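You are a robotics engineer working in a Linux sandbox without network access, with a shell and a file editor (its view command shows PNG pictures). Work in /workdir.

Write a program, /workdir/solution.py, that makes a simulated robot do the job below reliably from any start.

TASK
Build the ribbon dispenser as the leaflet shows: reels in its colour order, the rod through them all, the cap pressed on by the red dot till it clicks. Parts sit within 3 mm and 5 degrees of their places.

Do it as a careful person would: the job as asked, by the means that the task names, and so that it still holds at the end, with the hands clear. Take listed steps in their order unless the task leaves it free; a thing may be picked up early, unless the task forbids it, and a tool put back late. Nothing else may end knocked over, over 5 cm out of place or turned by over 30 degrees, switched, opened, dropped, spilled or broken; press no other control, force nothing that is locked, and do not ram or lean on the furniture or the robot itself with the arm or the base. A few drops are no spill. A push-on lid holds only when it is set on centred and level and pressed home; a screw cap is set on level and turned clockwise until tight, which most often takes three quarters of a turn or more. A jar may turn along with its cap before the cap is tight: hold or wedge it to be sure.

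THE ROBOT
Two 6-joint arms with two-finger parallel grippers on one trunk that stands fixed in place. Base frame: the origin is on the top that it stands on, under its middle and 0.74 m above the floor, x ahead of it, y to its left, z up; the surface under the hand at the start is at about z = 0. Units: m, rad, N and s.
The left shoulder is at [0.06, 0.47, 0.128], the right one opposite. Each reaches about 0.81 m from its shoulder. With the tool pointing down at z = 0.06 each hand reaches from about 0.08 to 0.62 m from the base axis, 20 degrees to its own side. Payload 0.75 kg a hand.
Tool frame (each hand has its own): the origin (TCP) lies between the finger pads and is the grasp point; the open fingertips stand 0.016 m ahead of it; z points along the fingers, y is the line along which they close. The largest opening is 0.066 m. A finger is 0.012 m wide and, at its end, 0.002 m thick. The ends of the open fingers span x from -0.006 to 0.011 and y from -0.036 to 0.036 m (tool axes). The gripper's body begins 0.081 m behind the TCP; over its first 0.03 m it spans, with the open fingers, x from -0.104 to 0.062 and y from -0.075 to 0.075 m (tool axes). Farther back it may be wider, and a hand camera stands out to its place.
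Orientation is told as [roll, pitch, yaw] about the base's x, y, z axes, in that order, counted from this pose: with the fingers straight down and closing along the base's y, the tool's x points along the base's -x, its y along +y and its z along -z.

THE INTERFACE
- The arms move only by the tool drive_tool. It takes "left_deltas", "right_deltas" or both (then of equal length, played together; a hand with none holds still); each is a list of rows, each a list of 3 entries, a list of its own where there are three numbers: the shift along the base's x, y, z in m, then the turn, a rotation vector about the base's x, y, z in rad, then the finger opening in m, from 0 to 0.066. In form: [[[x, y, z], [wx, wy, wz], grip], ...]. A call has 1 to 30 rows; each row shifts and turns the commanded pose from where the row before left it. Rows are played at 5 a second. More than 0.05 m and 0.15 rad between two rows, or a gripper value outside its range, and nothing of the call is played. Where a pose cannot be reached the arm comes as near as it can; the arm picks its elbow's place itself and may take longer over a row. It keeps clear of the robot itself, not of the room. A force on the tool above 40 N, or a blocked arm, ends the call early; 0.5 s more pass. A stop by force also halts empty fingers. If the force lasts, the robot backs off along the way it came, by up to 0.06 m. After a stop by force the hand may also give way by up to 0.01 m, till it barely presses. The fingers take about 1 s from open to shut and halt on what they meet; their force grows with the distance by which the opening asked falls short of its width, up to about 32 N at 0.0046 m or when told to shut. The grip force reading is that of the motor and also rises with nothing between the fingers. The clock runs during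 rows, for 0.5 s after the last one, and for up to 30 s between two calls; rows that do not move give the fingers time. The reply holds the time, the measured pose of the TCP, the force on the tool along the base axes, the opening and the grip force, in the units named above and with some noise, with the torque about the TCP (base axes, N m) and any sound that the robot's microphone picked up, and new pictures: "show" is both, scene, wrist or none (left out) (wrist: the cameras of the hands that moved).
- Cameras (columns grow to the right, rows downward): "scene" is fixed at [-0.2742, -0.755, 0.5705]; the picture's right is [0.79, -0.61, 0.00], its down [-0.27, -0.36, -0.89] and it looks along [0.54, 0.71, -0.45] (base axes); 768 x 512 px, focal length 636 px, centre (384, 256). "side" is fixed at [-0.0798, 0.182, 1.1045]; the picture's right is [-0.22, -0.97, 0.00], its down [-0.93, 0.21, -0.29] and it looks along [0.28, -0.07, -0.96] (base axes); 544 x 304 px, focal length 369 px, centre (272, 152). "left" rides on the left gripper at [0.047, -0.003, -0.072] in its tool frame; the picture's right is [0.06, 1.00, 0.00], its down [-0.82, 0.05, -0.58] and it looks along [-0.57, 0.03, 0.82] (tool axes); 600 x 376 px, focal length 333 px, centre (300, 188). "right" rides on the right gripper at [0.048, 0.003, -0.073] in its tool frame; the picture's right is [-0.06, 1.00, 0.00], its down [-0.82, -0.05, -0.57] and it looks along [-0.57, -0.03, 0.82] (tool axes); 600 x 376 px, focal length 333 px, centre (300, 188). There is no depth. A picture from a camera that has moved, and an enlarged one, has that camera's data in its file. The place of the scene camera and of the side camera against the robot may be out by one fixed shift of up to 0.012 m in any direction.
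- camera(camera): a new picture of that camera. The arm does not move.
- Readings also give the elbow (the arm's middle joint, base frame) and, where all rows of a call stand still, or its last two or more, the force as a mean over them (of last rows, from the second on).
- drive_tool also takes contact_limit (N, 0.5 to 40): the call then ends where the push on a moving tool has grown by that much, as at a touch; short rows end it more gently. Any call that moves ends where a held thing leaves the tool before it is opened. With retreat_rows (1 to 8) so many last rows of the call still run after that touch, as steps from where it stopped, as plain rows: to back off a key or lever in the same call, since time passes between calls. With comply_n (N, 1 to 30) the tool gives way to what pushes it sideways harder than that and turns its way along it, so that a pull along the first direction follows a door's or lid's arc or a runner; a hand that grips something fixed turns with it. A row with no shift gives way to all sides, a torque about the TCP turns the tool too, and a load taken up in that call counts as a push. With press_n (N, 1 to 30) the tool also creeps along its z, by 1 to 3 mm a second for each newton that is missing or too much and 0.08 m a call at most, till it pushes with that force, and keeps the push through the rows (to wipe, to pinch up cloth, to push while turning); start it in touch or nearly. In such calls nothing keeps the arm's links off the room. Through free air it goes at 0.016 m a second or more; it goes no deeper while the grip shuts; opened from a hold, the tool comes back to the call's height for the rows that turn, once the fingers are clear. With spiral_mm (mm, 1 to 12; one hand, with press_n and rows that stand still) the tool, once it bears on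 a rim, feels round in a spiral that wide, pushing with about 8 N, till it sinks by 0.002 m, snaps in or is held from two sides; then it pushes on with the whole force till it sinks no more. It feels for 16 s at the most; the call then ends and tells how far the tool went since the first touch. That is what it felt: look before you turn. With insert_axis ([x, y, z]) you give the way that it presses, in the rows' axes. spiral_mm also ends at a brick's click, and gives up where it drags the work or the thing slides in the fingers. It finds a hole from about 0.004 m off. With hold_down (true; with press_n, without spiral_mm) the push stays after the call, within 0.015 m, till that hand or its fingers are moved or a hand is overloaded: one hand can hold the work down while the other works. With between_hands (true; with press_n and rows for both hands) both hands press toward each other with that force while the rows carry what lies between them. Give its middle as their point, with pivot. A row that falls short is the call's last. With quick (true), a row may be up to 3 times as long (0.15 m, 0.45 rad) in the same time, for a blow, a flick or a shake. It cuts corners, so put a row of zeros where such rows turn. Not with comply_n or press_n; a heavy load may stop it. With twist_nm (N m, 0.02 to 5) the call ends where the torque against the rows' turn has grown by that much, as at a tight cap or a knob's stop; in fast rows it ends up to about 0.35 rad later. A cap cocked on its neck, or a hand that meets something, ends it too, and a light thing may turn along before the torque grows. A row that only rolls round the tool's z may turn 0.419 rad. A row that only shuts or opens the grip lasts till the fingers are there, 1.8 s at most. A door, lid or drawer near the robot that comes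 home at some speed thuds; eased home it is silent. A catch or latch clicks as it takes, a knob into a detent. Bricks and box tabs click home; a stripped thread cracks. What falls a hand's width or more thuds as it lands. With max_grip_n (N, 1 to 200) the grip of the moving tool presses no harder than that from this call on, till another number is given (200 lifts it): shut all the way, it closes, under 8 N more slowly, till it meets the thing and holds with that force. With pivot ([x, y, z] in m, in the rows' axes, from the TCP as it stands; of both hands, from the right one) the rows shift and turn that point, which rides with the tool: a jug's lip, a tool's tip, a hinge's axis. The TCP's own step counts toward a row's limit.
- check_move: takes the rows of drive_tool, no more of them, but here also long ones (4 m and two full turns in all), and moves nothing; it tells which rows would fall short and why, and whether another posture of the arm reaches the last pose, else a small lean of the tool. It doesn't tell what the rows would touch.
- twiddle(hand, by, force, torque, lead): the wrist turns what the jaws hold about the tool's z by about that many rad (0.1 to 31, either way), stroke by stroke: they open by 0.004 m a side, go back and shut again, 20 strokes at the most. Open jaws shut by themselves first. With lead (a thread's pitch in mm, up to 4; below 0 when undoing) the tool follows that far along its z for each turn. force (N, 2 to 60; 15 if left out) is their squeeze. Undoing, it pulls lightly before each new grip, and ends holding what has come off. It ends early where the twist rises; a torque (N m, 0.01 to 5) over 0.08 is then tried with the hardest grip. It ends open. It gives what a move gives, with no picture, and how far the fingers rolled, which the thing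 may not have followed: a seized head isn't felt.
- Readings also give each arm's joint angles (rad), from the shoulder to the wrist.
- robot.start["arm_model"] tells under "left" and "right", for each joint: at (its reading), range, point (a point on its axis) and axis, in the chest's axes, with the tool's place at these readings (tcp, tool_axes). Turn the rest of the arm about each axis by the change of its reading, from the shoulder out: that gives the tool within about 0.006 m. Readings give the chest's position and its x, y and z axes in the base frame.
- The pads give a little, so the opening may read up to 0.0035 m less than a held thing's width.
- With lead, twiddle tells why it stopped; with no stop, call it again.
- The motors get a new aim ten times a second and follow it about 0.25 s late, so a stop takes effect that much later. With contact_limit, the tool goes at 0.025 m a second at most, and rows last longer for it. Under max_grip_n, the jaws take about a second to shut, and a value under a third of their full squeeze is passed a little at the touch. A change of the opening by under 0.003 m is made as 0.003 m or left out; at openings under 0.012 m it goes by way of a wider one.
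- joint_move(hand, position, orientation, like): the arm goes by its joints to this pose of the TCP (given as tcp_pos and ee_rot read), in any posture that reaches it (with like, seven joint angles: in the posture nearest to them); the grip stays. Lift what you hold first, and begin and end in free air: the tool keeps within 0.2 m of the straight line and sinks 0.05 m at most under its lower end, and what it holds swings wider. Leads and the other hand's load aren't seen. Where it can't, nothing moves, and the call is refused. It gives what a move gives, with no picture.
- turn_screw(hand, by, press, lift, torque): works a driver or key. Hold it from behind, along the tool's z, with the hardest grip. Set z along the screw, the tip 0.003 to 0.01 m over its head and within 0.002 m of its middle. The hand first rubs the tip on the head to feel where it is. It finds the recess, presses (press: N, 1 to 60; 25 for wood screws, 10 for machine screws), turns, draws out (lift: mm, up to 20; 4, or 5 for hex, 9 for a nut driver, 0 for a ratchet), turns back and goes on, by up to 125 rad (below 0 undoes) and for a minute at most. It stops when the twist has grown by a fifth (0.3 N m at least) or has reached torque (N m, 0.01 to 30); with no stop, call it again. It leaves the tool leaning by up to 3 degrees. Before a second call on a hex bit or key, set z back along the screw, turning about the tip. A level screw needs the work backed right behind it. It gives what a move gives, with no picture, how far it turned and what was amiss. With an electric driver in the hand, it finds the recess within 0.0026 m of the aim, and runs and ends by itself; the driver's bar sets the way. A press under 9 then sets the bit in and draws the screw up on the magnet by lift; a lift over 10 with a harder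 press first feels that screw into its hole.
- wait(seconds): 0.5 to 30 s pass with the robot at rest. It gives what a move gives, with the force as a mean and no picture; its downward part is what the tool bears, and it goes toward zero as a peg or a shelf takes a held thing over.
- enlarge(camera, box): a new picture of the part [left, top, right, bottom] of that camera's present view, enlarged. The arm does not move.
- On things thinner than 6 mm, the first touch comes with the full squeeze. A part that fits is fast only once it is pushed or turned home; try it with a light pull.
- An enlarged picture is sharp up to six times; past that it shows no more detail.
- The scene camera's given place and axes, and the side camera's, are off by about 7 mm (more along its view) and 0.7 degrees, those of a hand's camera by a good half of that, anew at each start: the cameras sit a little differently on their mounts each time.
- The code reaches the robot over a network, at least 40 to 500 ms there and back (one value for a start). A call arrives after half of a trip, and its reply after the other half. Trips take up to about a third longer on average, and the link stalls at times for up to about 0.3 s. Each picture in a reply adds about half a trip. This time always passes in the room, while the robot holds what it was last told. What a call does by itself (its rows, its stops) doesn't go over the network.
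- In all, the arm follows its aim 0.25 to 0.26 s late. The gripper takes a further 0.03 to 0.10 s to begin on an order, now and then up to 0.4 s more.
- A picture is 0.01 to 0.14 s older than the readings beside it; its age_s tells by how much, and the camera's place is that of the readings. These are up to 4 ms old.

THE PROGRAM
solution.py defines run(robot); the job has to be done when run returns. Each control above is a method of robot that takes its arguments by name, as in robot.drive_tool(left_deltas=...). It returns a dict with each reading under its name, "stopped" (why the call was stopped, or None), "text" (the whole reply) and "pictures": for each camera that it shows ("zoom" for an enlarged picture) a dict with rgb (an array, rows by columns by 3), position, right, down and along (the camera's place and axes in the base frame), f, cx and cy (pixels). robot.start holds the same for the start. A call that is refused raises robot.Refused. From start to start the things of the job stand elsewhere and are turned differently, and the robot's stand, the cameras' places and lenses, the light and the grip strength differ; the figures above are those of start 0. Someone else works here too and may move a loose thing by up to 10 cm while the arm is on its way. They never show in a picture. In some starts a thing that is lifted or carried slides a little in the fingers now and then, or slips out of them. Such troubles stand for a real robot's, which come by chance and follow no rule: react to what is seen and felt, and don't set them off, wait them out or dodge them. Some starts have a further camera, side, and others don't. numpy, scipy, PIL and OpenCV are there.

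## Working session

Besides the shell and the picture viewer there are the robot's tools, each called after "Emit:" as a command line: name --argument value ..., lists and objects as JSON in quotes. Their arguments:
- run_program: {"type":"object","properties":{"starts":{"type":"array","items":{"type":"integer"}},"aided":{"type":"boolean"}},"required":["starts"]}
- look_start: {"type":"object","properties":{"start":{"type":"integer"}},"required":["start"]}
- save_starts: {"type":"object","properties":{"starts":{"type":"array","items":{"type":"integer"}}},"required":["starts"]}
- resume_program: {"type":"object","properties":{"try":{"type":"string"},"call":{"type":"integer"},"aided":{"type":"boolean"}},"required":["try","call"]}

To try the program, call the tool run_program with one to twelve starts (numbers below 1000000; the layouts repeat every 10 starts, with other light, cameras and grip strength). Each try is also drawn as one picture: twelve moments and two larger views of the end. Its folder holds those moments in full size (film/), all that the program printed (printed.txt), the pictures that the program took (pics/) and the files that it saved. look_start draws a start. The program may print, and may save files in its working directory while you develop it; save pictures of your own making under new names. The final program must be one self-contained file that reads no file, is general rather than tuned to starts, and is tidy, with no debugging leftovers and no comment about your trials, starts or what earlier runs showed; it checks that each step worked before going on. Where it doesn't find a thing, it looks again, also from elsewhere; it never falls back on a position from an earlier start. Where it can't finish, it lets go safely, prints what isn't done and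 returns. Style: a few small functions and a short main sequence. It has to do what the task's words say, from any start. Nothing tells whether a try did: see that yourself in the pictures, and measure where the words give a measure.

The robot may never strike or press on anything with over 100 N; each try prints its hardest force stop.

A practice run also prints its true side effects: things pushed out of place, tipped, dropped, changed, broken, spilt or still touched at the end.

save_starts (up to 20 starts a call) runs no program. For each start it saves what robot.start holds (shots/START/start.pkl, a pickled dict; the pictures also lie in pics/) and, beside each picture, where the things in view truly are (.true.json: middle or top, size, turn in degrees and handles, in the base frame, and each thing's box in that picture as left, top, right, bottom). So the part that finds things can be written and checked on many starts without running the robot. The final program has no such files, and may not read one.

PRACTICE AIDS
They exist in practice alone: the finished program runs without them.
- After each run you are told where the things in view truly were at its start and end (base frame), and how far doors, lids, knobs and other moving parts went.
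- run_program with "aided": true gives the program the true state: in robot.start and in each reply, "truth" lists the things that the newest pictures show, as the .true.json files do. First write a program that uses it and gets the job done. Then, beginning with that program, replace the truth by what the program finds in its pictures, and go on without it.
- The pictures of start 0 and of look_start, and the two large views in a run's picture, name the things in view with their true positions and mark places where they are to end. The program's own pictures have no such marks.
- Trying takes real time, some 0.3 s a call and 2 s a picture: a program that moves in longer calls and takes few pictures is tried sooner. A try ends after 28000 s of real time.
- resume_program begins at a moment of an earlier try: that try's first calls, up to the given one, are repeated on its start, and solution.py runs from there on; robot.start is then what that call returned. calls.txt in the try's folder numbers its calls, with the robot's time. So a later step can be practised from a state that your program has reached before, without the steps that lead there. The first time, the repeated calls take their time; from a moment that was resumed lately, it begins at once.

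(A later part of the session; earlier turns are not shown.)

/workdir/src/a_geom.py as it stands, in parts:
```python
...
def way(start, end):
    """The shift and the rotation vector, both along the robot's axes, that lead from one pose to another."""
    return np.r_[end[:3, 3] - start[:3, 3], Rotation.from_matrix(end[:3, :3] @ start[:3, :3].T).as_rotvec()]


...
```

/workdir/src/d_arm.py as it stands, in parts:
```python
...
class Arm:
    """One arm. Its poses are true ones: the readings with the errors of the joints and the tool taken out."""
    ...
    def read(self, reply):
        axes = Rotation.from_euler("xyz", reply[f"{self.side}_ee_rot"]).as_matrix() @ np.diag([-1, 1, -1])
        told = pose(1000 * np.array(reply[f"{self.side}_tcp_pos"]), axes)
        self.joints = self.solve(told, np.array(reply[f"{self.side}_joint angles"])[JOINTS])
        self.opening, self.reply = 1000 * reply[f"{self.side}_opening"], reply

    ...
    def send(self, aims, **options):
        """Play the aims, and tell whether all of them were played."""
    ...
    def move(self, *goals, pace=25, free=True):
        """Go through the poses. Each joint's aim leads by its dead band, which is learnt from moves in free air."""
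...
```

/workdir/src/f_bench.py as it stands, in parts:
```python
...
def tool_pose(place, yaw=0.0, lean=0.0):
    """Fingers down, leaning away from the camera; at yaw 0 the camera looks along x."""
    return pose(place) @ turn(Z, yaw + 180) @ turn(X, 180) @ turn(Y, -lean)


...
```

View /workdir/dev/m1.png

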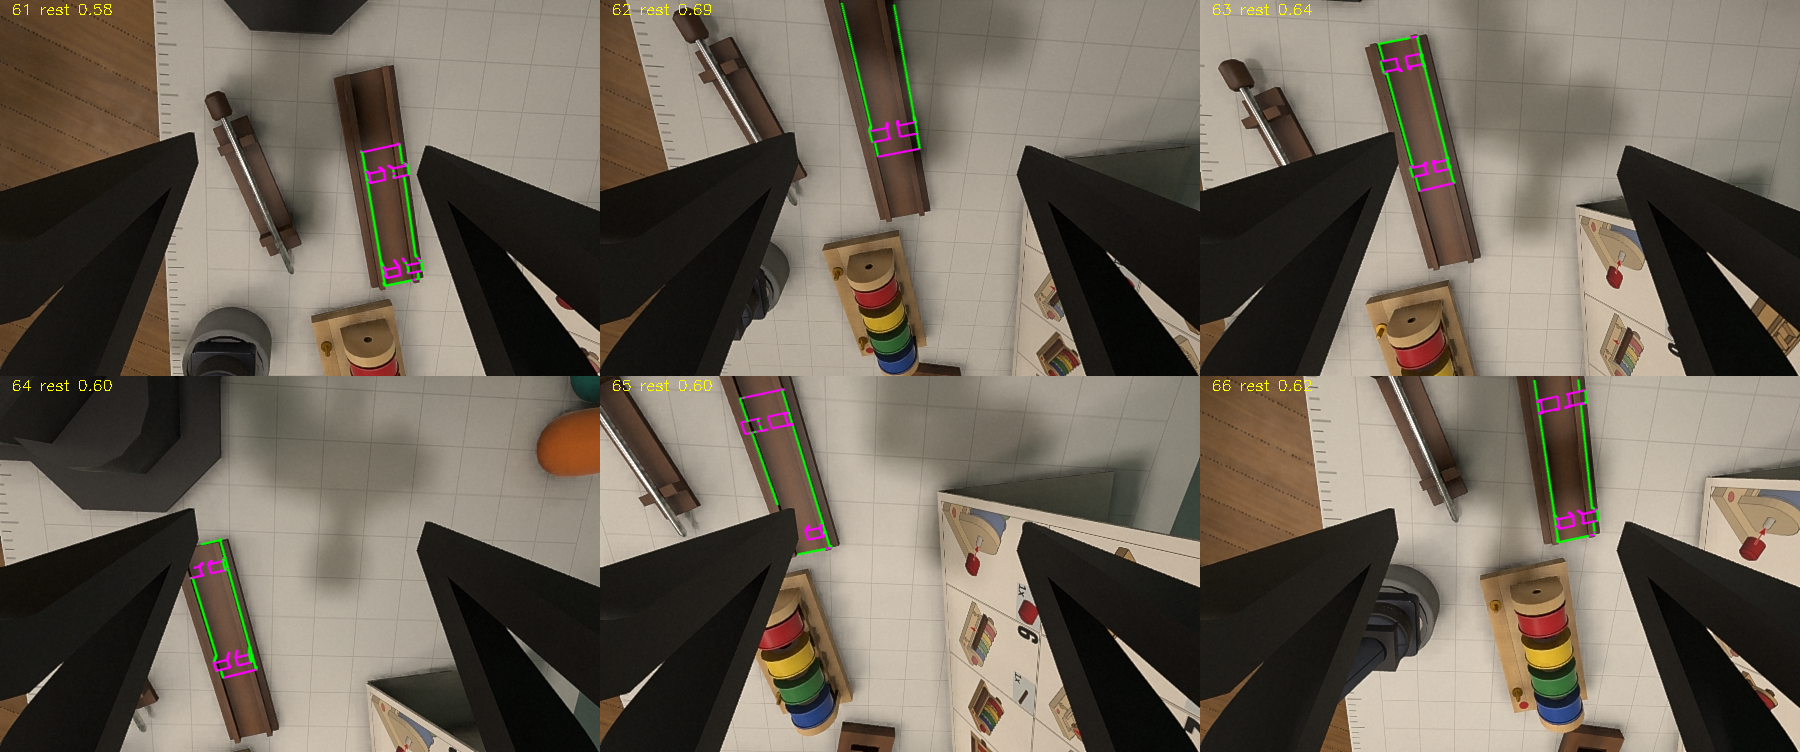

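```bash
cd /workdir; cat > solution.py <<'E'
import numpy as np, pickle
def run(robot):
    for i in range(14):
        r = robot.wait(seconds=0.5)
        print(r['left_tcp_pos'], r['left_ee_rot'], r['left_joint angles'], r['left_elbow'], r['left_force'], r['left_opening'])
    print(r['text'])
    for i in range(5):
        r = robot.camera(camera='left'); p = r['pictures']['left']
        print(p['position'], p['right'], p['down'], p['along'], r.get('left_ee_rot'))
    print(r['text'])
    print(r.keys())
E
```

```text
(no output)
```

Emit:
run_program --starts '[4]' --aided true

```text
start 4: the program ran to its end; ended at 22 s after 19 calls; force stops 0; side effects: none; picture: runs/009_start4/film.png
truly, at the start (base frame, m): dispenser base middle [0.173, -0.049, 0.018], turned -73.0 degrees; dispenser cheek middle [0.267, -0.218, 0.043], turned -98.0 degrees; dispenser cheek middle [0.258, -0.277, 0.043], turned -98.0 degrees; red satin reel middle [0.178, 0.183, 0.038], turned -75.0 degrees; yellow satin reel middle [0.147, 0.3, 0.038], turned -75.0 degrees; green satin reel middle [0.193, 0.125, 0.038], turned -75.0 degrees; blue satin reel middle [0.162, 0.241, 0.038], turned -75.0 degrees; guide bar middle [0.244, -0.376, 0.024], turned -98.0 degrees; reel rod middle [0.028, 0.206, 0.024], turned 24.0 degrees; red rod cap middle [0.075, -0.286, 0.02], turned 73.0 degrees; parts board middle [0.253, -0.312, 0.009], turned -98.0 degrees; orange overlock cone middle [0.53, 0.455, 0.051], turned -90.0 degrees; reel cradle middle [0.17, 0.212, 0.008], turned -75.0 degrees; teal overlock cone middle [0.55, 0.53, 0.051], turned -90.0 degrees; cap rest middle [0.075, -0.286, 0.006], turned -107.0 degrees
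truly, at the end (base frame, m): dispenser base middle [0.173, -0.049, 0.018], turned -73.0 degrees; dispenser cheek middle [0.267, -0.218, 0.043], turned -98.0 degrees; dispenser cheek middle [0.258, -0.277, 0.043], turned -98.0 degrees; red satin reel middle [0.178, 0.183, 0.038], turned -75.0 degrees; yellow satin reel middle [0.147, 0.3, 0.038], turned -75.0 degrees; green satin reel middle [0.193, 0.125, 0.038], turned -75.0 degrees; blue satin reel middle [0.162, 0.241, 0.038], turned -75.0 degrees; guide bar middle [0.244, -0.376, 0.024], turned -98.0 degrees; reel rod middle [0.028, 0.206, 0.024], turned 24.0 degrees; red rod cap middle [0.075, -0.286, 0.02], turned 73.0 degrees; parts board middle [0.253, -0.312, 0.009], turned -98.0 degrees; orange overlock cone middle [0.53, 0.455, 0.051], turned -90.0 degrees; reel cradle middle [0.17, 0.212, 0.008], turned -75.0 degrees; teal overlock cone middle [0.55, 0.53, 0.051], turned -90.0 degrees; cap rest middle [0.075, -0.286, 0.006], turned -107.0 degrees
39] [0.0, -0.6, 1.0] 0.0661
[0.3304, 0.3494, 0.3232] [0.0, 0.009, 0.002] [0.417, -0.159, 0.0, 1.429, 0.003, 1.881, 0.419] [0.07, 0.4649, 0.4339] [1.9, -0.5, 1.5] 0.0661
[0.3304, 0.3495, 0.3231] [0.0, 0.009, 0.002] [0.417, -0.159, 0.0, 1.429, 0.003, 1.881, 0.419] [0.07, 0.4649, 0.4339] [0.2, -0.2, 0.5] 0.0661
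[0.3304, 0.3495, 0.3231] [0.0, 0.009, 0.002] [0.417, -0.159, 0.0, 1.429, 0.003, 1.88, 0.419] [0.07, 0.4649, 0.4339] [1.4, -1.1, 1.6] 0.0661
[0.3304, 0.3495, 0.3231] [0.0, 0.009, 0.002] [0.417, -0.159, 0.0, 1.429, 0.003, 1.88, 0.419] [0.07, 0.4649, 0.4339] [1.3, -0.7, 1.3] 0.0661
[0.3304, 0.3495, 0.3231] [0.0, 0.009, 0.002] [0.417, -0.159, 0.0, 1.429, 0.003, 1.88, 0.419] [0.07, 0.4649, 0.4339] [-0.1, -0.6, 1.7] 0.0661
[0.3304, 0.3495, 0.3231] [0.0, 0.009, 0.002] [0.417, -0.159, 0.0, 1.429, 0.003, 1.88, 0.419] [0.07, 0.4649, 0.4339] [0.9, -0.3, 1.3] 0.0661
[0.3304, 0.3495, 0.3231] [0.0, 0.009, 0.002] [0.417, -0.159, 0.0, 1.429, 0.003, 1.88, 0.419] [0.07, 0.4649, 0.4339] [0.6, -1.2, 1.1] 0.0661
[0.3304, 0.3495, 0.3231] [0.0, 0.009, 0.002] [0.417, -0.159, 0.0, 1.429, 0.003, 1.88, 0.419] [0.07, 0.4649, 0.4339] [0.7, -0.3, 0.9] 0.0661
time_s: 19.2
left_tcp_pos: [0.3304, 0.3495, 0.3231]
left_ee_rot: [0.0, 0.009, 0.002]
left_force: [0.7, -0.3, 0.9]
left_mean force: [0.3, -0.63, 0.58]
left_moment: [0.08, 0.07, 0.04]
left_opening: 0.0661
left_gripper_force: 0.1
left_joint angles: [0.417, -0.159, 0.0, 1.429, 0.003, 1.88, 0.419]
left_elbow: [0.07, 0.4649, 0.4339]
right_tcp_pos: [0.3953, -0.4706, 0.2047]
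right_ee_rot: [-0.004, 0.014, -0.004]
right_force: [-4.3, 0.4, -2.7]
right_mean force: [-3.99, 0.12, -2.76]
right_moment: [-0.04, -0.18, -0.01]
right_opening: 0.0661
right_gripper_force: 0.0
right_joint angles: [0.0, -0.066, 0.0, 1.728, -0.003, 1.496, 0.003]
right_elbow: [0.0991, -0.47, 0.4311]
chest position: [0.0, 0.0001, 0.128]
chest axes: [[1.0, 0.0, 0.0], [0.0, 1.0, 0.0], [0.0, 0.0, 1.0]]
[0.2828 0.3464 0.3969] [-0.0617  0.9981 -0.0019] [0.8217 0.0519 0.5676] [ 0.5666  0.0334 -0.8233] None
[0.2828 0.3464 0.3969] [-0.0617  0.9981 -0.002 ] [0.8217 0.052  0.5676] [ 0.5666  0.0334 -0.8233] None
[0.2828 0.3464 0.3969] [-0.0617  0.9981 -0.002 ] [0.8217 0.052  0.5676] [ 0.5666  0.0334 -0.8233] None
[0.2828 0.3464 0.3968] [-0.0617  0.9981 -0.002 ] [0.8217 0.052  0.5676] [ 0.5666  0.0333 -0.8233] None
[0.2828 0.3464 0.3968] [-0.0617  0.9981 -0.0021] [0.8217 0.052  0.5676] [ 0.5667  0.0333 -0.8233] None
taken
dict_keys(['stopped', 'text', 'taken', 'truth', 'pictures'])
```

```bash
cd /workdir; cat src/[a-g]_*.py > solution.py; cat >> solution.py <<'E'

import pickle
def note(*a): pass
np.set_printoptions(precision=1, suppress=True, linewidth=200)
def run(robot):
    a = Arm(robot, 'right'); L = []
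    a.move(tool_pose((180, -80, 170), 90, 25))
    q0 = a.joints
    def go(tag, aims):
        a.send(aims); L.append((tag, [np.array(x) for x in aims], a.joints, a.reply['time_s']))
        print(tag, (a.aim - q0) * 1e3, (a.joints - q0) * 1e3, a.reply['time_s'])
    c = a.aim
    for i in range(4): go('zero', [c])
    d = np.array([10, 30, 20, 10, 10, 10]) / 1000
    for i in range(6): go('outback', [c + d, c + d, c + d, c, c, c])
    for i in range(6): go('outback2', [c + 2*d, c + 2*d, c + 2*d, c-d, c-d, c-d, c-d, c])
    for j in range(6):
        e = np.eye(6)[j] / 1000
        step = [1, 2, 1.5, 1, 1, 1][j]
        for k in list(range(1, 15)) + list(range(13, -15, -1)) + [0]:
            go(f'j{j}', [c + e * k * step])
    pickle.dump(L, open('exp.pkl', 'wb'))
E
```

```text
(no output)
```

Emit:
run_program --starts '[4]' --aided true

```text
start 4: the program ran to its end; ended at 320 s after 275 calls; force stops 0; side effects: none; picture: runs/010_start4/film.png
truly, at the start (base frame, m): dispenser base middle [0.173, -0.049, 0.018], turned -73.0 degrees; dispenser cheek middle [0.267, -0.218, 0.043], turned -98.0 degrees; dispenser cheek middle [0.258, -0.277, 0.043], turned -98.0 degrees; red satin reel middle [0.178, 0.183, 0.038], turned -75.0 degrees; yellow satin reel middle [0.147, 0.3, 0.038], turned -75.0 degrees; green satin reel middle [0.193, 0.125, 0.038], turned -75.0 degrees; blue satin reel middle [0.162, 0.241, 0.038], turned -75.0 degrees; guide bar middle [0.244, -0.376, 0.024], turned -98.0 degrees; reel rod middle [0.028, 0.206, 0.024], turned 24.0 degrees; red rod cap middle [0.075, -0.286, 0.02], turned 73.0 degrees; parts board middle [0.253, -0.312, 0.009], turned -98.0 degrees; orange overlock cone middle [0.53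, 0.455, 0.051], turned -90.0 degrees; reel cradle middle [0.17, 0.212, 0.008], turned -75.0 degrees; teal overlock cone middle [0.55, 0.53, 0.051], turned -90.0 degrees; cap rest middle [0.075, -0.286, 0.006], turned -107.0 degrees
truly, at the end (base frame, m): dispenser base middle [0.173, -0.049, 0.018], turned -73.0 degrees; dispenser cheek middle [0.267, -0.218, 0.043], turned -98.0 degrees; dispenser cheek middle [0.258, -0.277, 0.043], turned -98.0 degrees; red satin reel middle [0.178, 0.183, 0.038], turned -75.0 degrees; yellow satin reel middle [0.147, 0.3, 0.038], turned -75.0 degrees; green satin reel middle [0.193, 0.125, 0.038], turned -75.0 degrees; blue satin reel middle [0.162, 0.241, 0.038], turned -75.0 degrees; guide bar middle [0.244, -0.376, 0.024], turned -98.0 degrees; reel rod middle [0.028, 0.206, 0.024], turned 24.0 degrees; red rod cap middle [0.075, -0.286, 0.02], turned 73.0 degrees; parts board middle [0.253, -0.312, 0.009], turned -98.0 degrees; cap rest middle [0.075, -0.286, 0.006], turned -107.0 degrees; leaflet middle [0.467, -0.025, 0.133], turned -81.0 degrees; reel cradle middle [0.17, 0.212, 0.008], turned -75.0 degrees; rod rest middle [0.031, 0.202, 0.012], turned -66.0 degrees; orange overlock cone middle [0.53, 0.455, 0.051], turned -90.0 degrees
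 17.8] [ -2.    3.9 -12.9   2.    5.6  11.1] 285.7
j5 [ 0.9  0.9 -6.  -5.6  0.8 18.8] [ -2.    3.9 -12.9   2.    5.6  11.1] 286.8
j5 [ 0.9  0.9 -6.  -5.6  0.8 19.8] [ -2.    3.9 -12.9   2.    5.6  11.1] 287.9
j5 [ 0.9  0.9 -6.  -5.6  0.8 18.8] [ -2.3   3.9 -13.3   2.1   6.   10.8] 289.0
j5 [ 0.9  0.9 -6.  -5.6  0.8 17.8] [ -2.2   4.1 -13.9   2.    6.4  11. ] 290.1
j5 [ 0.9  0.9 -6.  -5.6  0.8 16.8] [ -2.1   4.3 -14.5   1.9   6.7  11.3] 291.2
j5 [ 0.9  0.9 -6.  -5.6  0.8 15.8] [ -2.3   3.8 -13.9   2.5   5.8  10.7] 292.2
j5 [ 0.9  0.9 -6.  -5.6  0.8 14.8] [ -2.1   4.1 -14.2   2.5   5.8  10.8] 293.3
j5 [ 0.9  0.9 -6.  -5.6  0.8 13.8] [ -2.3   3.8 -13.9   2.5   5.8  10.7] 294.4
j5 [ 0.9  0.9 -6.  -5.6  0.8 12.8] [ -2.1   4.3 -14.5   1.9   6.7  11.3] 295.5
j5 [ 0.9  0.9 -6.  -5.6  0.8 11.8] [ -2.3   3.9 -13.7   2.6   5.5  10.6] 296.6
j5 [ 0.9  0.9 -6.  -5.6  0.8 10.8] [ -2.5   4.  -13.8   2.7   5.6  10.2] 297.7
j5 [ 0.9  0.9 -6.  -5.6  0.8  9.8] [ -2.5   4.  -13.8   2.7   5.6  10.2] 298.8
j5 [ 0.9  0.9 -6.  -5.6  0.8  8.8] [ -2.1   3.9 -13.8   4.6   5.4   2.2] 299.8
j5 [ 0.9  0.9 -6.  -5.6  0.8  7.8] [ -2.1   3.9 -13.8   4.6   5.4   2.2] 300.9
j5 [ 0.9  0.9 -6.  -5.6  0.8  6.8] [ -2.3   3.7 -13.2   4.7   5.    2. ] 302.0
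j5 [ 0.9  0.9 -6.  -5.6  0.8  5.8] [ -2.3   3.7 -13.2   4.7   5.    2. ] 303.1
j5 [ 0.9  0.9 -6.  -5.6  0.8  4.8] [ -2.3   3.7 -13.2   4.7   5.    2. ] 304.2
j5 [ 0.9  0.9 -6.  -5.6  0.8  3.8] [ -3.4   4.9 -14.4   7.4   7.3  -1.6] 305.3
j5 [ 0.9  0.9 -6.  -5.6  0.8  2.8] [ -2.8   3.7 -12.9   6.    5.2  -1.2] 306.4
j5 [ 0.9  0.9 -6.  -5.6  0.8  1.8] [ -2.8   3.8 -12.6   6.    4.9  -1.3] 307.4
j5 [ 0.9  0.9 -6.  -5.6  0.8  0.8] [ -3.    3.5 -12.3   6.1   4.9  -1.5] 308.5
j5 [ 0.9  0.9 -6.  -5.6  0.8 -0.2] [ -3.    3.6 -12.    6.2   4.5  -1.6] 309.6
j5 [ 0.9  0.9 -6.  -5.6  0.8 -1.2] [ -3.9   4.6 -13.4   8.2   6.9  -3.6] 310.7
j5 [ 0.9  0.9 -6.  -5.6  0.8 -2.2] [ -4.8   4.2 -12.8  10.5   5.5 -15.9] 311.8
j5 [ 0.9  0.9 -6.  -5.6  0.8 -3.2] [ -6.2   4.7 -13.7  13.3   7.1 -18.8] 312.9
j5 [ 0.9  0.9 -6.  -5.6  0.8 -4.2] [ -6.3   4.5 -13.1  13.5   6.8 -19.1] 313.9
j5 [ 0.9  0.9 -6.  -5.6  0.8 -5.2] [ -6.    4.  -12.5  12.4   6.2 -16.3] 315.0
j5 [ 0.9  0.9 -6.  -5.6  0.8 -6.2] [ -6.    4.1 -12.3  12.4   5.9 -16.4] 316.1
j5 [ 0.9  0.9 -6.  -5.6  0.8 -7.2] [ -5.1   4.1 -12.5   4.2   6.1 -14. ] 317.2
j5 [ 0.9  0.9 -6.  -5.6  0.8 -8.2] [ -5.9   5.3 -14.2   6.1   8.5 -15.9] 318.3
j5 [ 0.9  0.9 -6.  -5.6  0.8  5.8] [ -2.7   4.7 -13.2   2.8   6.6  -2.8] 319.4
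```

```bash
cd /workdir; head -105 runs/010_start4/printed.txt; python3 -c "import matplotlib; print(matplotlib.__version__)"
```

```text
zero [ 0.9  0.9 -6.  -5.6  0.8  5.8] [ 0.6 -0.1 -0.6 -1.3  0.2  3.3] 6.2
zero [ 0.9  0.9 -6.  -5.6  0.8  5.8] [ 0.3 -0.1 -1.  -1.2  0.6  3. ] 7.3
zero [ 0.9  0.9 -6.  -5.6  0.8  5.8] [ 0.  -0.  -1.3 -1.2  1.   2.8] 8.4
zero [ 0.9  0.9 -6.  -5.6  0.8  5.8] [-0.2  0.3 -2.1 -1.2  1.4  2.7] 9.5
outback [ 0.9  0.9 -6.  -5.6  0.8  5.8] [ 2.  22.1  2.9  0.2  1.9  4.4] 11.6
outback [ 0.9  0.9 -6.  -5.6  0.8  5.8] [-2.  21.6 -7.6  1.6  9.7 -1.1] 13.8
outback [ 0.9  0.9 -6.  -5.6  0.8  5.8] [-0.2 21.1  0.3  5.3  3.1  4.3] 15.9
outback [ 0.9  0.9 -6.  -5.6  0.8  5.8] [ 0.  21.   0.8  3.  -2.7  5.8] 18.0
outback [ 0.9  0.9 -6.  -5.6  0.8  5.8] [ 3.9 20.3  2.4 -3.9  0.4 12.8] 20.1
outback [ 0.9  0.9 -6.  -5.6  0.8  5.8] [ 1.1 20.5 -4.  -2.5  5.1 10.2] 22.2
outback2 [ 0.9  0.9 -6.  -5.6  0.8  5.8] [  1.8 -14.2 -12.3  -6.5   3.8   5.3] 24.9
outback2 [ 0.9  0.9 -6.  -5.6  0.8  5.8] [ -5.   -5.8 -21.4  -3.    5.8  -1. ] 27.6
outback2 [ 0.9  0.9 -6.  -5.6  0.8  5.8] [-0.2 -8.4 -5.5 -3.4 -2.6  0.5] 30.2
outback2 [ 0.9  0.9 -6.  -5.6  0.8  5.8] [ -4.2  -7.2 -20.6  -1.7   4.7  -0.1] 32.9
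outback2 [ 0.9  0.9 -6.  -5.6  0.8  5.8] [ -5.5  -3.9 -19.4  -0.1   3.    0.6] 35.6
outback2 [ 0.9  0.9 -6.  -5.6  0.8  5.8] [-10.6  -2.4  -8.3   4.1  -7.4 -13.2] 38.3
j0 [ 1.9  0.9 -6.  -5.6  0.8  5.8] [ -8.9  -2.   -7.2   3.4  -4.8 -11.5] 39.4
j0 [ 2.9  0.9 -6.  -5.6  0.8  5.8] [ -8.7  -1.4  -7.4   4.4  -2.5 -12. ] 40.5
j0 [ 3.9  0.9 -6.  -5.6  0.8  5.8] [-7.2 -1.4 -7.4  3.3 -1.9 -8.1] 41.6
j0 [ 4.9  0.9 -6.  -5.6  0.8  5.8] [-5.6 -1.6 -6.8  4.8 -1.6 -7.7] 42.6
j0 [ 5.9  0.9 -6.  -5.6  0.8  5.8] [-4.1  0.  -8.5  4.7  0.7 -5.3] 43.7
j0 [ 6.9  0.9 -6.  -5.6  0.8  5.8] [-2.4 -0.7 -7.7  3.9  0.2 -3.3] 44.8
j0 [ 7.9  0.9 -6.  -5.6  0.8  5.8] [-0.2 -0.9 -7.5  1.9 -0.6  1.7] 45.9
j0 [ 8.9  0.9 -6.  -5.6  0.8  5.8] [ 4.6 -0.3 -8.4  0.7  1.4  6.9] 47.0
j0 [ 9.9  0.9 -6.  -5.6  0.8  5.8] [ 5.4 -0.7 -7.6  2.6 -0.3  0.1] 48.1
j0 [10.9  0.9 -6.  -5.6  0.8  5.8] [ 5.4 -0.6 -7.4  2.6 -0.7 -0. ] 49.2
j0 [11.9  0.9 -6.  -5.6  0.8  5.8] [ 5.7 -0.8 -7.3  2.5 -0.7  0.3] 50.2
j0 [12.9  0.9 -6.  -5.6  0.8  5.8] [ 5.4 -0.4 -7.1  3.9 -3.  -0.9] 51.3
j0 [13.9  0.9 -6.  -5.6  0.8  5.8] [ 9.4  0.2 -7.1  3.4 -2.8 -0.7] 52.4
j0 [14.9  0.9 -6.  -5.6  0.8  5.8] [ 9.5 -0.2 -5.5  3.6 -3.8 -1. ] 53.5
j0 [13.9  0.9 -6.  -5.6  0.8  5.8] [ 9.6 -0.4 -4.6  3.6 -4.6 -0.9] 54.6
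j0 [12.9  0.9 -6.  -5.6  0.8  5.8] [10.1 -0.2 -5.4  1.6 -2.5  1.7] 55.7
j0 [11.9  0.9 -6.  -5.6  0.8  5.8] [ 9.9 -0.4 -4.8  1.7 -2.8  1.5] 56.8
j0 [10.9  0.9 -6.  -5.6  0.8  5.8] [ 9.7 -0.2 -4.7  1.9 -3.1  1. ] 57.8
j0 [ 9.9  0.9 -6.  -5.6  0.8  5.8] [ 9.4 -0.2 -5.1  2.  -2.7  0.8] 58.9
j0 [ 8.9  0.9 -6.  -5.6  0.8  5.8] [ 5.5  0.2 -4.8  4.  -2.5 -4. ] 60.0
j0 [ 7.9  0.9 -6.  -5.6  0.8  5.8] [ 3.9 -0.7 -3.6  6.5 -4.1 -8. ] 61.1
j0 [ 6.9  0.9 -6.  -5.6  0.8  5.8] [ 3.6 -0.6 -4.   6.5 -3.7 -8.3] 62.2
j0 [ 5.9  0.9 -6.  -5.6  0.8  5.8] [ 3.8 -1.1 -3.4  5.3 -3.3 -1.9] 63.3
j0 [ 4.9  0.9 -6.  -5.6  0.8  5.8] [ 0.7  1.3 -6.3  7.3  0.4 -4.9] 64.4
j0 [ 3.9  0.9 -6.  -5.6  0.8  5.8] [ 0.8  0.9 -5.9  6.3 -0.1 -2.4] 65.5
j0 [ 2.9  0.9 -6.  -5.6  0.8  5.8] [ 0.8  1.  -5.6  6.3 -0.4 -2.5] 66.6
j0 [ 1.9  0.9 -6.  -5.6  0.8  5.8] [-1.8 -0.1 -4.8  7.6  0.3 -5.6] 67.7
j0 [ 0.9  0.9 -6.  -5.6  0.8  5.8] [-4.7  1.2 -5.9  8.9  0.7 -9.1] 68.7
j0 [-0.1  0.9 -6.  -5.6  0.8  5.8] [-4.5  0.9 -5.8  7.8  2.7 -6.4] 69.9
j0 [-1.1  0.9 -6.  -5.6  0.8  5.8] [-4.8  1.1 -5.6  7.9  2.3 -2.2] 71.0
j0 [-2.1  0.9 -6.  -5.6  0.8  5.8] [-4.8  1.  -5.9  7.9  2.6 -2.1] 72.1
j0 [-3.1  0.9 -6.  -5.6  0.8  5.8] [-7.5  0.8 -5.6  6.9  2.3 -4. ] 73.2
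j0 [-4.1  0.9 -6.  -5.6  0.8  5.8] [-7.7  1.1 -6.3  6.9  2.7 -4.1] 74.3
j0 [-5.1  0.9 -6.  -5.6  0.8  5.8] [-9.   1.  -6.2  5.3  2.  -4.3] 75.3
j0 [-6.1  0.9 -6.  -5.6  0.8  5.8] [-9.3  1.1 -6.4  5.4  2.1 -4.6] 76.4
j0 [-7.1  0.9 -6.  -5.6  0.8  5.8] [-13.9   0.2  -4.8  10.9   1.4 -14.2] 77.5
j0 [-8.1  0.9 -6.  -5.6  0.8  5.8] [-12.9   0.1  -4.7   7.7  -0.   -5.8] 78.6
j0 [-9.1  0.9 -6.  -5.6  0.8  5.8] [-14.8   1.1  -6.5   8.4   1.2  -7.8] 79.7
j0 [-10.1   0.9  -6.   -5.6   0.8   5.8] [-15.2   0.8  -6.5   8.5   1.6  -8.2] 80.8
j0 [-11.1   0.9  -6.   -5.6   0.8   5.8] [-17.2   1.   -6.7   6.9   0.9  -6.4] 81.8
j0 [-12.1   0.9  -6.   -5.6   0.8   5.8] [-18.1   1.3  -7.4   7.3   1.5  -7.3] 82.9
j0 [-13.1   0.9  -6.   -5.6   0.8   5.8] [-18.5   1.7  -8.5   7.4   2.3  -7.6] 84.0
j0 [ 0.9  0.9 -6.  -5.6  0.8  5.8] [-9.   1.8 -8.3  7.1  1.8 -2.6] 85.1
j1 [ 0.9  2.9 -6.  -5.6  0.8  5.8] [-7.6  1.2 -7.   5.9 -1.6 -1.6] 86.2
j1 [ 0.9  4.9 -6.  -5.6  0.8  5.8] [-4.3  3.4 -8.9  0.3  1.4  5. ] 87.3
j1 [ 0.9  6.9 -6.  -5.6  0.8  5.8] [-3.7  3.8 -9.7  0.   1.7  5.7] 88.4
j1 [ 0.9  8.9 -6.  -5.6  0.8  5.8] [-3.5  4.2 -9.5  1.   1.4  3.4] 89.4
j1 [ 0.9 10.9 -6.  -5.6  0.8  5.8] [-1.8  3.5 -8.8  0.7  0.1  5. ] 90.5
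j1 [ 0.9 12.9 -6.  -5.6  0.8  5.8] [-1.5  3.9 -8.4  0.1  0.3  5.7] 91.6
j1 [ 0.9 14.9 -6.  -5.6  0.8  5.8] [-0.6  7.3 -9.1  0.3 -0.3  7.7] 92.8
j1 [ 0.9 16.9 -6.  -5.6  0.8  5.8] [ 0.4  9.1 -8.1 -1.4  1.6  9.3] 93.9
j1 [ 0.9 18.9 -6.  -5.6  0.8  5.8] [ 0.5  9.4 -8.4 -1.5  1.7  9.4] 95.0
j1 [ 0.9 20.9 -6.  -5.6  0.8  5.8] [ 0.4 10.1 -8.2 -0.7 -0.1  8.7] 96.1
j1 [ 0.9 22.9 -6.  -5.6  0.8  5.8] [ 0.7 13.7 -7.1 -1.6 -4.3 10.7] 97.1
j1 [ 0.9 24.9 -6.  -5.6  0.8  5.8] [ 0.9 19.5 -7.1 -3.6  1.2 11.3] 98.2
j1 [ 0.9 26.9 -6.  -5.6  0.8  5.8] [ 0.3 21.2 -9.6 -2.3  4.8 10.1] 99.3
j1 [ 0.9 28.9 -6.  -5.6  0.8  5.8] [-0.  21.3 -9.8 -2.2  4.9  9.7] 100.4
j1 [ 0.9 26.9 -6.  -5.6  0.8  5.8] [-0.  21.4 -9.5 -2.1  4.6  9.7] 101.7
j1 [ 0.9 24.9 -6.  -5.6  0.8  5.8] [  0.1  21.6 -10.1  -2.3   4.9   9.9] 102.7
j1 [ 0.9 22.9 -6.  -5.6  0.8  5.8] [-0.4 22.1 -9.3 -0.2 -0.2  6.9] 103.8
j1 [ 0.9 20.9 -6.  -5.6  0.8  5.8] [-0.2 21.9 -8.3 -0.1 -0.9  6.9] 105.0
j1 [ 0.9 18.9 -6.  -5.6  0.8  5.8] [-0.3 21.8 -8.3 -0.6  1.3  8.1] 106.1
j1 [ 0.9 16.9 -6.  -5.6  0.8  5.8] [ -1.   23.  -10.6   1.7   6.7   5.4] 107.3
j1 [ 0.9 14.9 -6.  -5.6  0.8  5.8] [ -0.1  22.9 -10.9  -0.9   4.9   8.8] 108.4
j1 [ 0.9 12.9 -6.  -5.6  0.8  5.8] [ -0.1  22.8 -11.2  -1.    5.3   8.9] 109.5
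j1 [ 0.9 10.9 -6.  -5.6  0.8  5.8] [ -0.4  22.9 -11.3  -0.9   5.3   8.5] 110.6
j1 [ 0.9  8.9 -6.  -5.6  0.8  5.8] [ -0.2  22.4 -11.1  -1.    5.6   8.8] 111.7
j1 [ 0.9  6.9 -6.  -5.6  0.8  5.8] [ -1.1  22.  -11.4  -0.9   4.2   6.2] 112.7
j1 [ 0.9  4.9 -6.  -5.6  0.8  5.8] [ -0.8  21.2 -10.5  -3.3   3.1   8. ] 113.8
j1 [ 0.9  2.9 -6.  -5.6  0.8  5.8] [ -0.3  20.5 -10.   -0.8  -0.2   5.9] 115.0
j1 [ 0.9  0.9 -6.  -5.6  0.8  5.8] [-1.2 20.1 -8.9  2.  -2.   3.3] 116.0
j1 [ 0.9 -1.1 -6.  -5.6  0.8  5.8] [-0.6 19.5 -9.2  0.4  0.5  4.9] 117.1
j1 [ 0.9 -3.1 -6.  -5.6  0.8  5.8] [ -2.4  19.6 -10.3   1.1   1.9   3. ] 118.2
j1 [ 0.9 -5.1 -6.  -5.6  0.8  5.8] [ -2.8  19.3 -10.6   1.1   2.6   2.7] 119.3
j1 [ 0.9 -7.1 -6.  -5.6  0.8  5.8] [ -3.8  17.5 -10.3   4.5  -0.1  -2.8] 120.4
j1 [ 0.9 -9.1 -6.  -5.6  0.8  5.8] [-4.5 15.2 -9.9  2.9 -1.  -1.3] 121.5
j1 [  0.9 -11.1  -6.   -5.6   0.8   5.8] [-5.5 11.6 -8.   4.8 -2.9 -4.1] 122.6
j1 [  0.9 -13.1  -6.   -5.6   0.8   5.8] [-5.  10.8 -8.8  3.2  0.3 -2.3] 123.7
j1 [  0.9 -15.1  -6.   -5.6   0.8   5.8] [-5.4 10.4 -9.   4.4  1.4 -3.3] 124.7
j1 [  0.9 -17.1  -6.   -5.6   0.8   5.8] [ -5.    7.6 -10.2   3.5   1.8  -2.7] 125.8
j1 [  0.9 -19.1  -6.   -5.6   0.8   5.8] [-5.1  6.3 -9.1  4.5  0.3 -5.1] 126.9
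j1 [  0.9 -21.1  -6.   -5.6   0.8   5.8] [-5.3  6.2 -9.7  4.5  1.  -5.3] 128.0
j1 [  0.9 -23.1  -6.   -5.6   0.8   5.8] [-6.2  4.7 -8.8  5.4  0.8 -6.5] 129.1
j1 [  0.9 -25.1  -6.   -5.6   0.8   5.8] [-4.4  1.  -9.9  2.7  2.5 -2.5] 130.2
j1 [  0.9 -27.1  -6.   -5.6   0.8   5.8] [ -6.2  -4.9 -10.2   5.8   0.2  -7.8] 131.2
j1 [ 0.9  0.9 -6.  -5.6  0.8  5.8] [-6.  -5.9 -8.3  8.3 -4.4 -9.3] 132.3
j2 [ 0.9  0.9 -4.5 -5.6  0.8  5.8] [ -6.5  -2.1  -8.6   8.2   1.1 -11.2] 133.4
j2 [ 0.9  0.9 -3.  -5.6  0.8  5.8] [ -6.3  -1.5  -9.    7.6   1.7 -10.6] 134.5
j2 [ 0.9  0.9 -1.5 -5.6  0.8  5.8] [ -6.2  -1.8  -8.3   7.5   1.3 -10.5] 135.6Traceback (most recent call last):
  File "<string>", line 1, in <module>
    import matplotlib; print(matplotlib.__version__)
    ^^^^^^^^^^^^^^^^^
ModuleNotFoundError: No module named 'matplotlib'
```

```bash
cd /workdir; cat src/[a-g]_*.py > solution.py; cat >> solution.py <<'E'

import pickle
def note(*a): pass
np.set_printoptions(precision=1, suppress=True, linewidth=200)
def run(robot):
    a = Arm(robot, 'right'); L = []
    a.move(tool_pose((180, -80, 170), 90, 25))
    q0 = a.joints; T0 = a.at
    def go(tag, rows, **kw):
        r = robot.drive_tool(right_deltas=[[list(map(float, np.array(x[:3]) / 1000)), list(map(float, x[3:])), 0.066] for x in rows], **kw)
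        a.read(r); L.append((tag, rows, a.joints, r['time_s']))
        print(tag, (a.joints - q0) * 1e3, way(T0, a.at) * [1, 1, 1, 1e3, 1e3, 1e3], r['time_s'])
    z = np.zeros(6)
    for i in range(15): go('zero1', [z])
    for i in range(10): go('zero20', [z] * 20)
    for i in range(20): go('tiny1', [z + [0.001, 0, 0, 0, 0, 0]])
    for i in range(20): go('small1', [z + [0.1 * (-1) ** i, 0, 0, 0, 0, 0]])
    for i in range(20): go('mm1', [z + [0, 0, 1 * (-1) ** i, 0, 0, 0]])
    for i in range(10): go('zero1', [z])
    for i in range(15): go('outback', [z + [5, 5, 5, 0, 0, 0], z, z - [5, 5, 5, 0, 0, 0]])
    for i in range(15): go('outback0', [z + [5, 5, 5, 0, 0, 0], z, z - [5, 5, 5, 0, 0, 0]] + [z] * 10)
    for i in range(15): go('limit', [z + [5, 5, 5, 0, 0, 0], z, z - [5, 5, 5, 0, 0, 0]], contact_limit=30)
    for i in range(15): go('quick', [z + [5, 5, 5, 0, 0, 0], z, z - [5, 5, 5, 0, 0, 0]], quick=True)
    for i in range(15): go('comply', [z + [5, 5, 5, 0, 0, 0], z, z - [5, 5, 5, 0, 0, 0]], comply_n=30)
    pickle.dump(L, open('exp.pkl', 'wb'))
E
```

```text
(no output)
```

Emit:
run_program --starts '[4]' --aided true

```text
start 4: the program ran to its end; ended at 293 s after 171 calls; force stops 0; side effects: none; picture: runs/011_start4/film.png
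truly, at the start (base frame, m): dispenser base middle [0.173, -0.049, 0.018], turned -73.0 degrees; dispenser cheek middle [0.267, -0.218, 0.043], turned -98.0 degrees; dispenser cheek middle [0.258, -0.277, 0.043], turned -98.0 degrees; red satin reel middle [0.178, 0.183, 0.038], turned -75.0 degrees; yellow satin reel middle [0.147, 0.3, 0.038], turned -75.0 degrees; green satin reel middle [0.193, 0.125, 0.038], turned -75.0 degrees; blue satin reel middle [0.162, 0.241, 0.038], turned -75.0 degrees; guide bar middle [0.244, -0.376, 0.024], turned -98.0 degrees; reel rod middle [0.028, 0.206, 0.024], turned 24.0 degrees; red rod cap middle [0.075, -0.286, 0.02], turned 73.0 degrees; parts board middle [0.253, -0.312, 0.009], turned -98.0 degrees; orange overlock cone middle [0.53, 0.455, 0.051], turned -90.0 degrees; reel cradle middle [0.17, 0.212, 0.008], turned -75.0 degrees; teal overlock cone middle [0.55, 0.53, 0.051], turned -90.0 degrees; cap rest middle [0.075, -0.286, 0.006], turned -107.0 degrees
truly, at the end (base frame, m): dispenser base middle [0.173, -0.049, 0.018], turned -73.0 degrees; dispenser cheek middle [0.267, -0.218, 0.043], turned -98.0 degrees; dispenser cheek middle [0.258, -0.277, 0.043], turned -98.0 degrees; red satin reel middle [0.178, 0.183, 0.038], turned -75.0 degrees; yellow satin reel middle [0.147, 0.3, 0.038], turned -75.0 degrees; green satin reel middle [0.193, 0.125, 0.038], turned -75.0 degrees; blue satin reel middle [0.162, 0.241, 0.038], turned -75.0 degrees; guide bar middle [0.244, -0.376, 0.024], turned -98.0 degrees; reel rod middle [0.028, 0.206, 0.024], turned 24.0 degrees; red rod cap middle [0.075, -0.286, 0.02], turned 73.0 degrees; parts board middle [0.253, -0.312, 0.009], turned -98.0 degrees; cap rest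 middle [0.075, -0.286, 0.006], turned -107.0 degrees; leaflet middle [0.467, -0.025, 0.133], turned -81.0 degrees; reel cradle middle [0.17, 0.212, 0.008], turned -75.0 degrees; rod rest middle [0.031, 0.202, 0.012], turned -66.0 degrees; orange overlock cone middle [0.53, 0.455, 0.051], turned -90.0 degrees
.2  0.   2.7 -4.7] 247.9
quick [ -5.7   9.1 -13.6   2.6   3.5  -0.6] [ 3.   2.6  1.1  2.   1.8 -5.2] 249.4
quick [ -1.    8.9 -18.9   0.    7.1   6.1] [ 1.7  3.7  2.8  3.   1.8 -5.2] 250.8
quick [ -1.    8.5 -13.    0.4   2.5   5. ] [ 1.5  3.   1.1  2.   1.8 -5.2] 252.3
quick [ -3.3   9.1 -18.1   1.3   6.6   3.1] [ 2.4  3.4  2.5  3.   1.8 -5.2] 253.8
quick [ -3.    8.9 -15.1   1.    4.6   3.1] [ 2.2  3.   1.6  2.   1.8 -5.2] 255.3
quick [ -3.5   9.4 -18.8   0.2   6.5   3.7] [ 2.7  3.5  2.6  3.   0.9 -5.6] 256.8
quick [ -3.4   8.6 -15.2   1.1   5.    2.7] [ 2.3  2.9  1.7  2.   1.8 -5.2] 258.3
quick [ -4.7   9.  -17.2   0.8   8.8   1.1] [ 2.7  2.6  2.   0.   1.8 -4.2] 259.8
quick [ -7.4   9.1 -16.4   1.8   6.1  -1.2] [ 3.8  2.6  1.9  2.   0.9 -5.6] 261.2
quick [ -7.7   8.9 -16.6   3.    4.8  -2.2] [ 3.9  2.9  2.2  4.   0.9 -5.6] 262.7
quick [ -7.4   9.2 -15.7   0.7   7.1  -0.7] [ 3.8  2.2  1.5  0.   0.9 -5.6] 264.2
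quick [ -9.2   8.9 -15.4   1.6   7.4  -2.8] [ 4.3  1.9  1.5  0.   0.9 -5.6] 265.7
quick [ -6.3   9.7 -14.1   0.8   5.   -2.8] [ 3.4  2.3  0.9 -0.  -0.  -3. ] 267.2
quick [ -1.7   9.5 -16.3   1.4   2.    3.2] [ 2.   3.9  2.   5.   0.9 -4.6] 268.7
quick [ -2.2   9.  -17.1   0.4   3.    5.4] [ 2.3  3.8  2.4  5.   0.9 -6.6] 270.2
comply [ -2.8   9.9 -17.8   0.7   3.9   3.7] [ 2.5  3.8  2.2  4.   0.9 -5.6] 271.6
comply [ -3.8  10.  -16.8   1.3   3.1   2.2] [ 2.8  3.6  1.9  4.   0.9 -5.6] 273.1
comply [ -1.8  10.9 -14.8   1.3   0.    2.7] [ 2.1  3.9  1.   4.   0.9 -4.6] 274.6
comply [ -3.2  11.9 -15.1   2.7   2.1   1.4] [ 2.3  3.6  0.6  2.   2.7 -4.7] 276.1
comply [ -3.8  11.6 -15.8   2.9   3.2   0.8] [ 2.5  3.5  0.9  2.   2.7 -4.7] 277.6
comply [ -2.2  10.8 -14.6   1.1  -0.1   3.4] [ 2.3  3.8  1.   4.   0.9 -5.6] 279.1
comply [ -2.4  11.  -15.5   1.    0.6   3.3] [ 2.4  3.9  1.2  4.   0.9 -5.6] 280.6
comply [ -3.4  10.1 -17.    3.4   4.    1.3] [ 2.3  3.7  1.9  4.   2.7 -4.7] 282.1
comply [ -2.9  10.1 -16.2   1.    2.3   3.2] [ 2.5  3.7  1.7  4.   0.9 -5.6] 283.5
comply [ -2.9  10.2 -16.    1.1   2.    3.1] [ 2.5  3.7  1.6  4.   0.9 -5.6] 285.0
comply [ -2.   10.5 -16.7   1.6   1.5   2.6] [ 2.2  4.1  1.8  5.   0.9 -4.6] 286.5
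comply [ -1.8   9.9 -15.    0.2   0.8   5.4] [ 2.2  3.7  1.4  4.   0.9 -6.6] 288.0
comply [ -2.8  10.2 -13.9   0.9   1.8   3.8] [ 2.3  3.2  0.8  2.   1.8 -6.2] 289.5
comply [ -1.5  10.6 -14.9   1.1   2.7   3.2] [ 1.8  3.5  1.   2.   1.8 -4.2] 291.0
comply [ -3.1  10.7 -15.8   0.8   3.3   3.8] [ 2.5  3.4  1.2  2.   1.8 -6.2] 292.4
```

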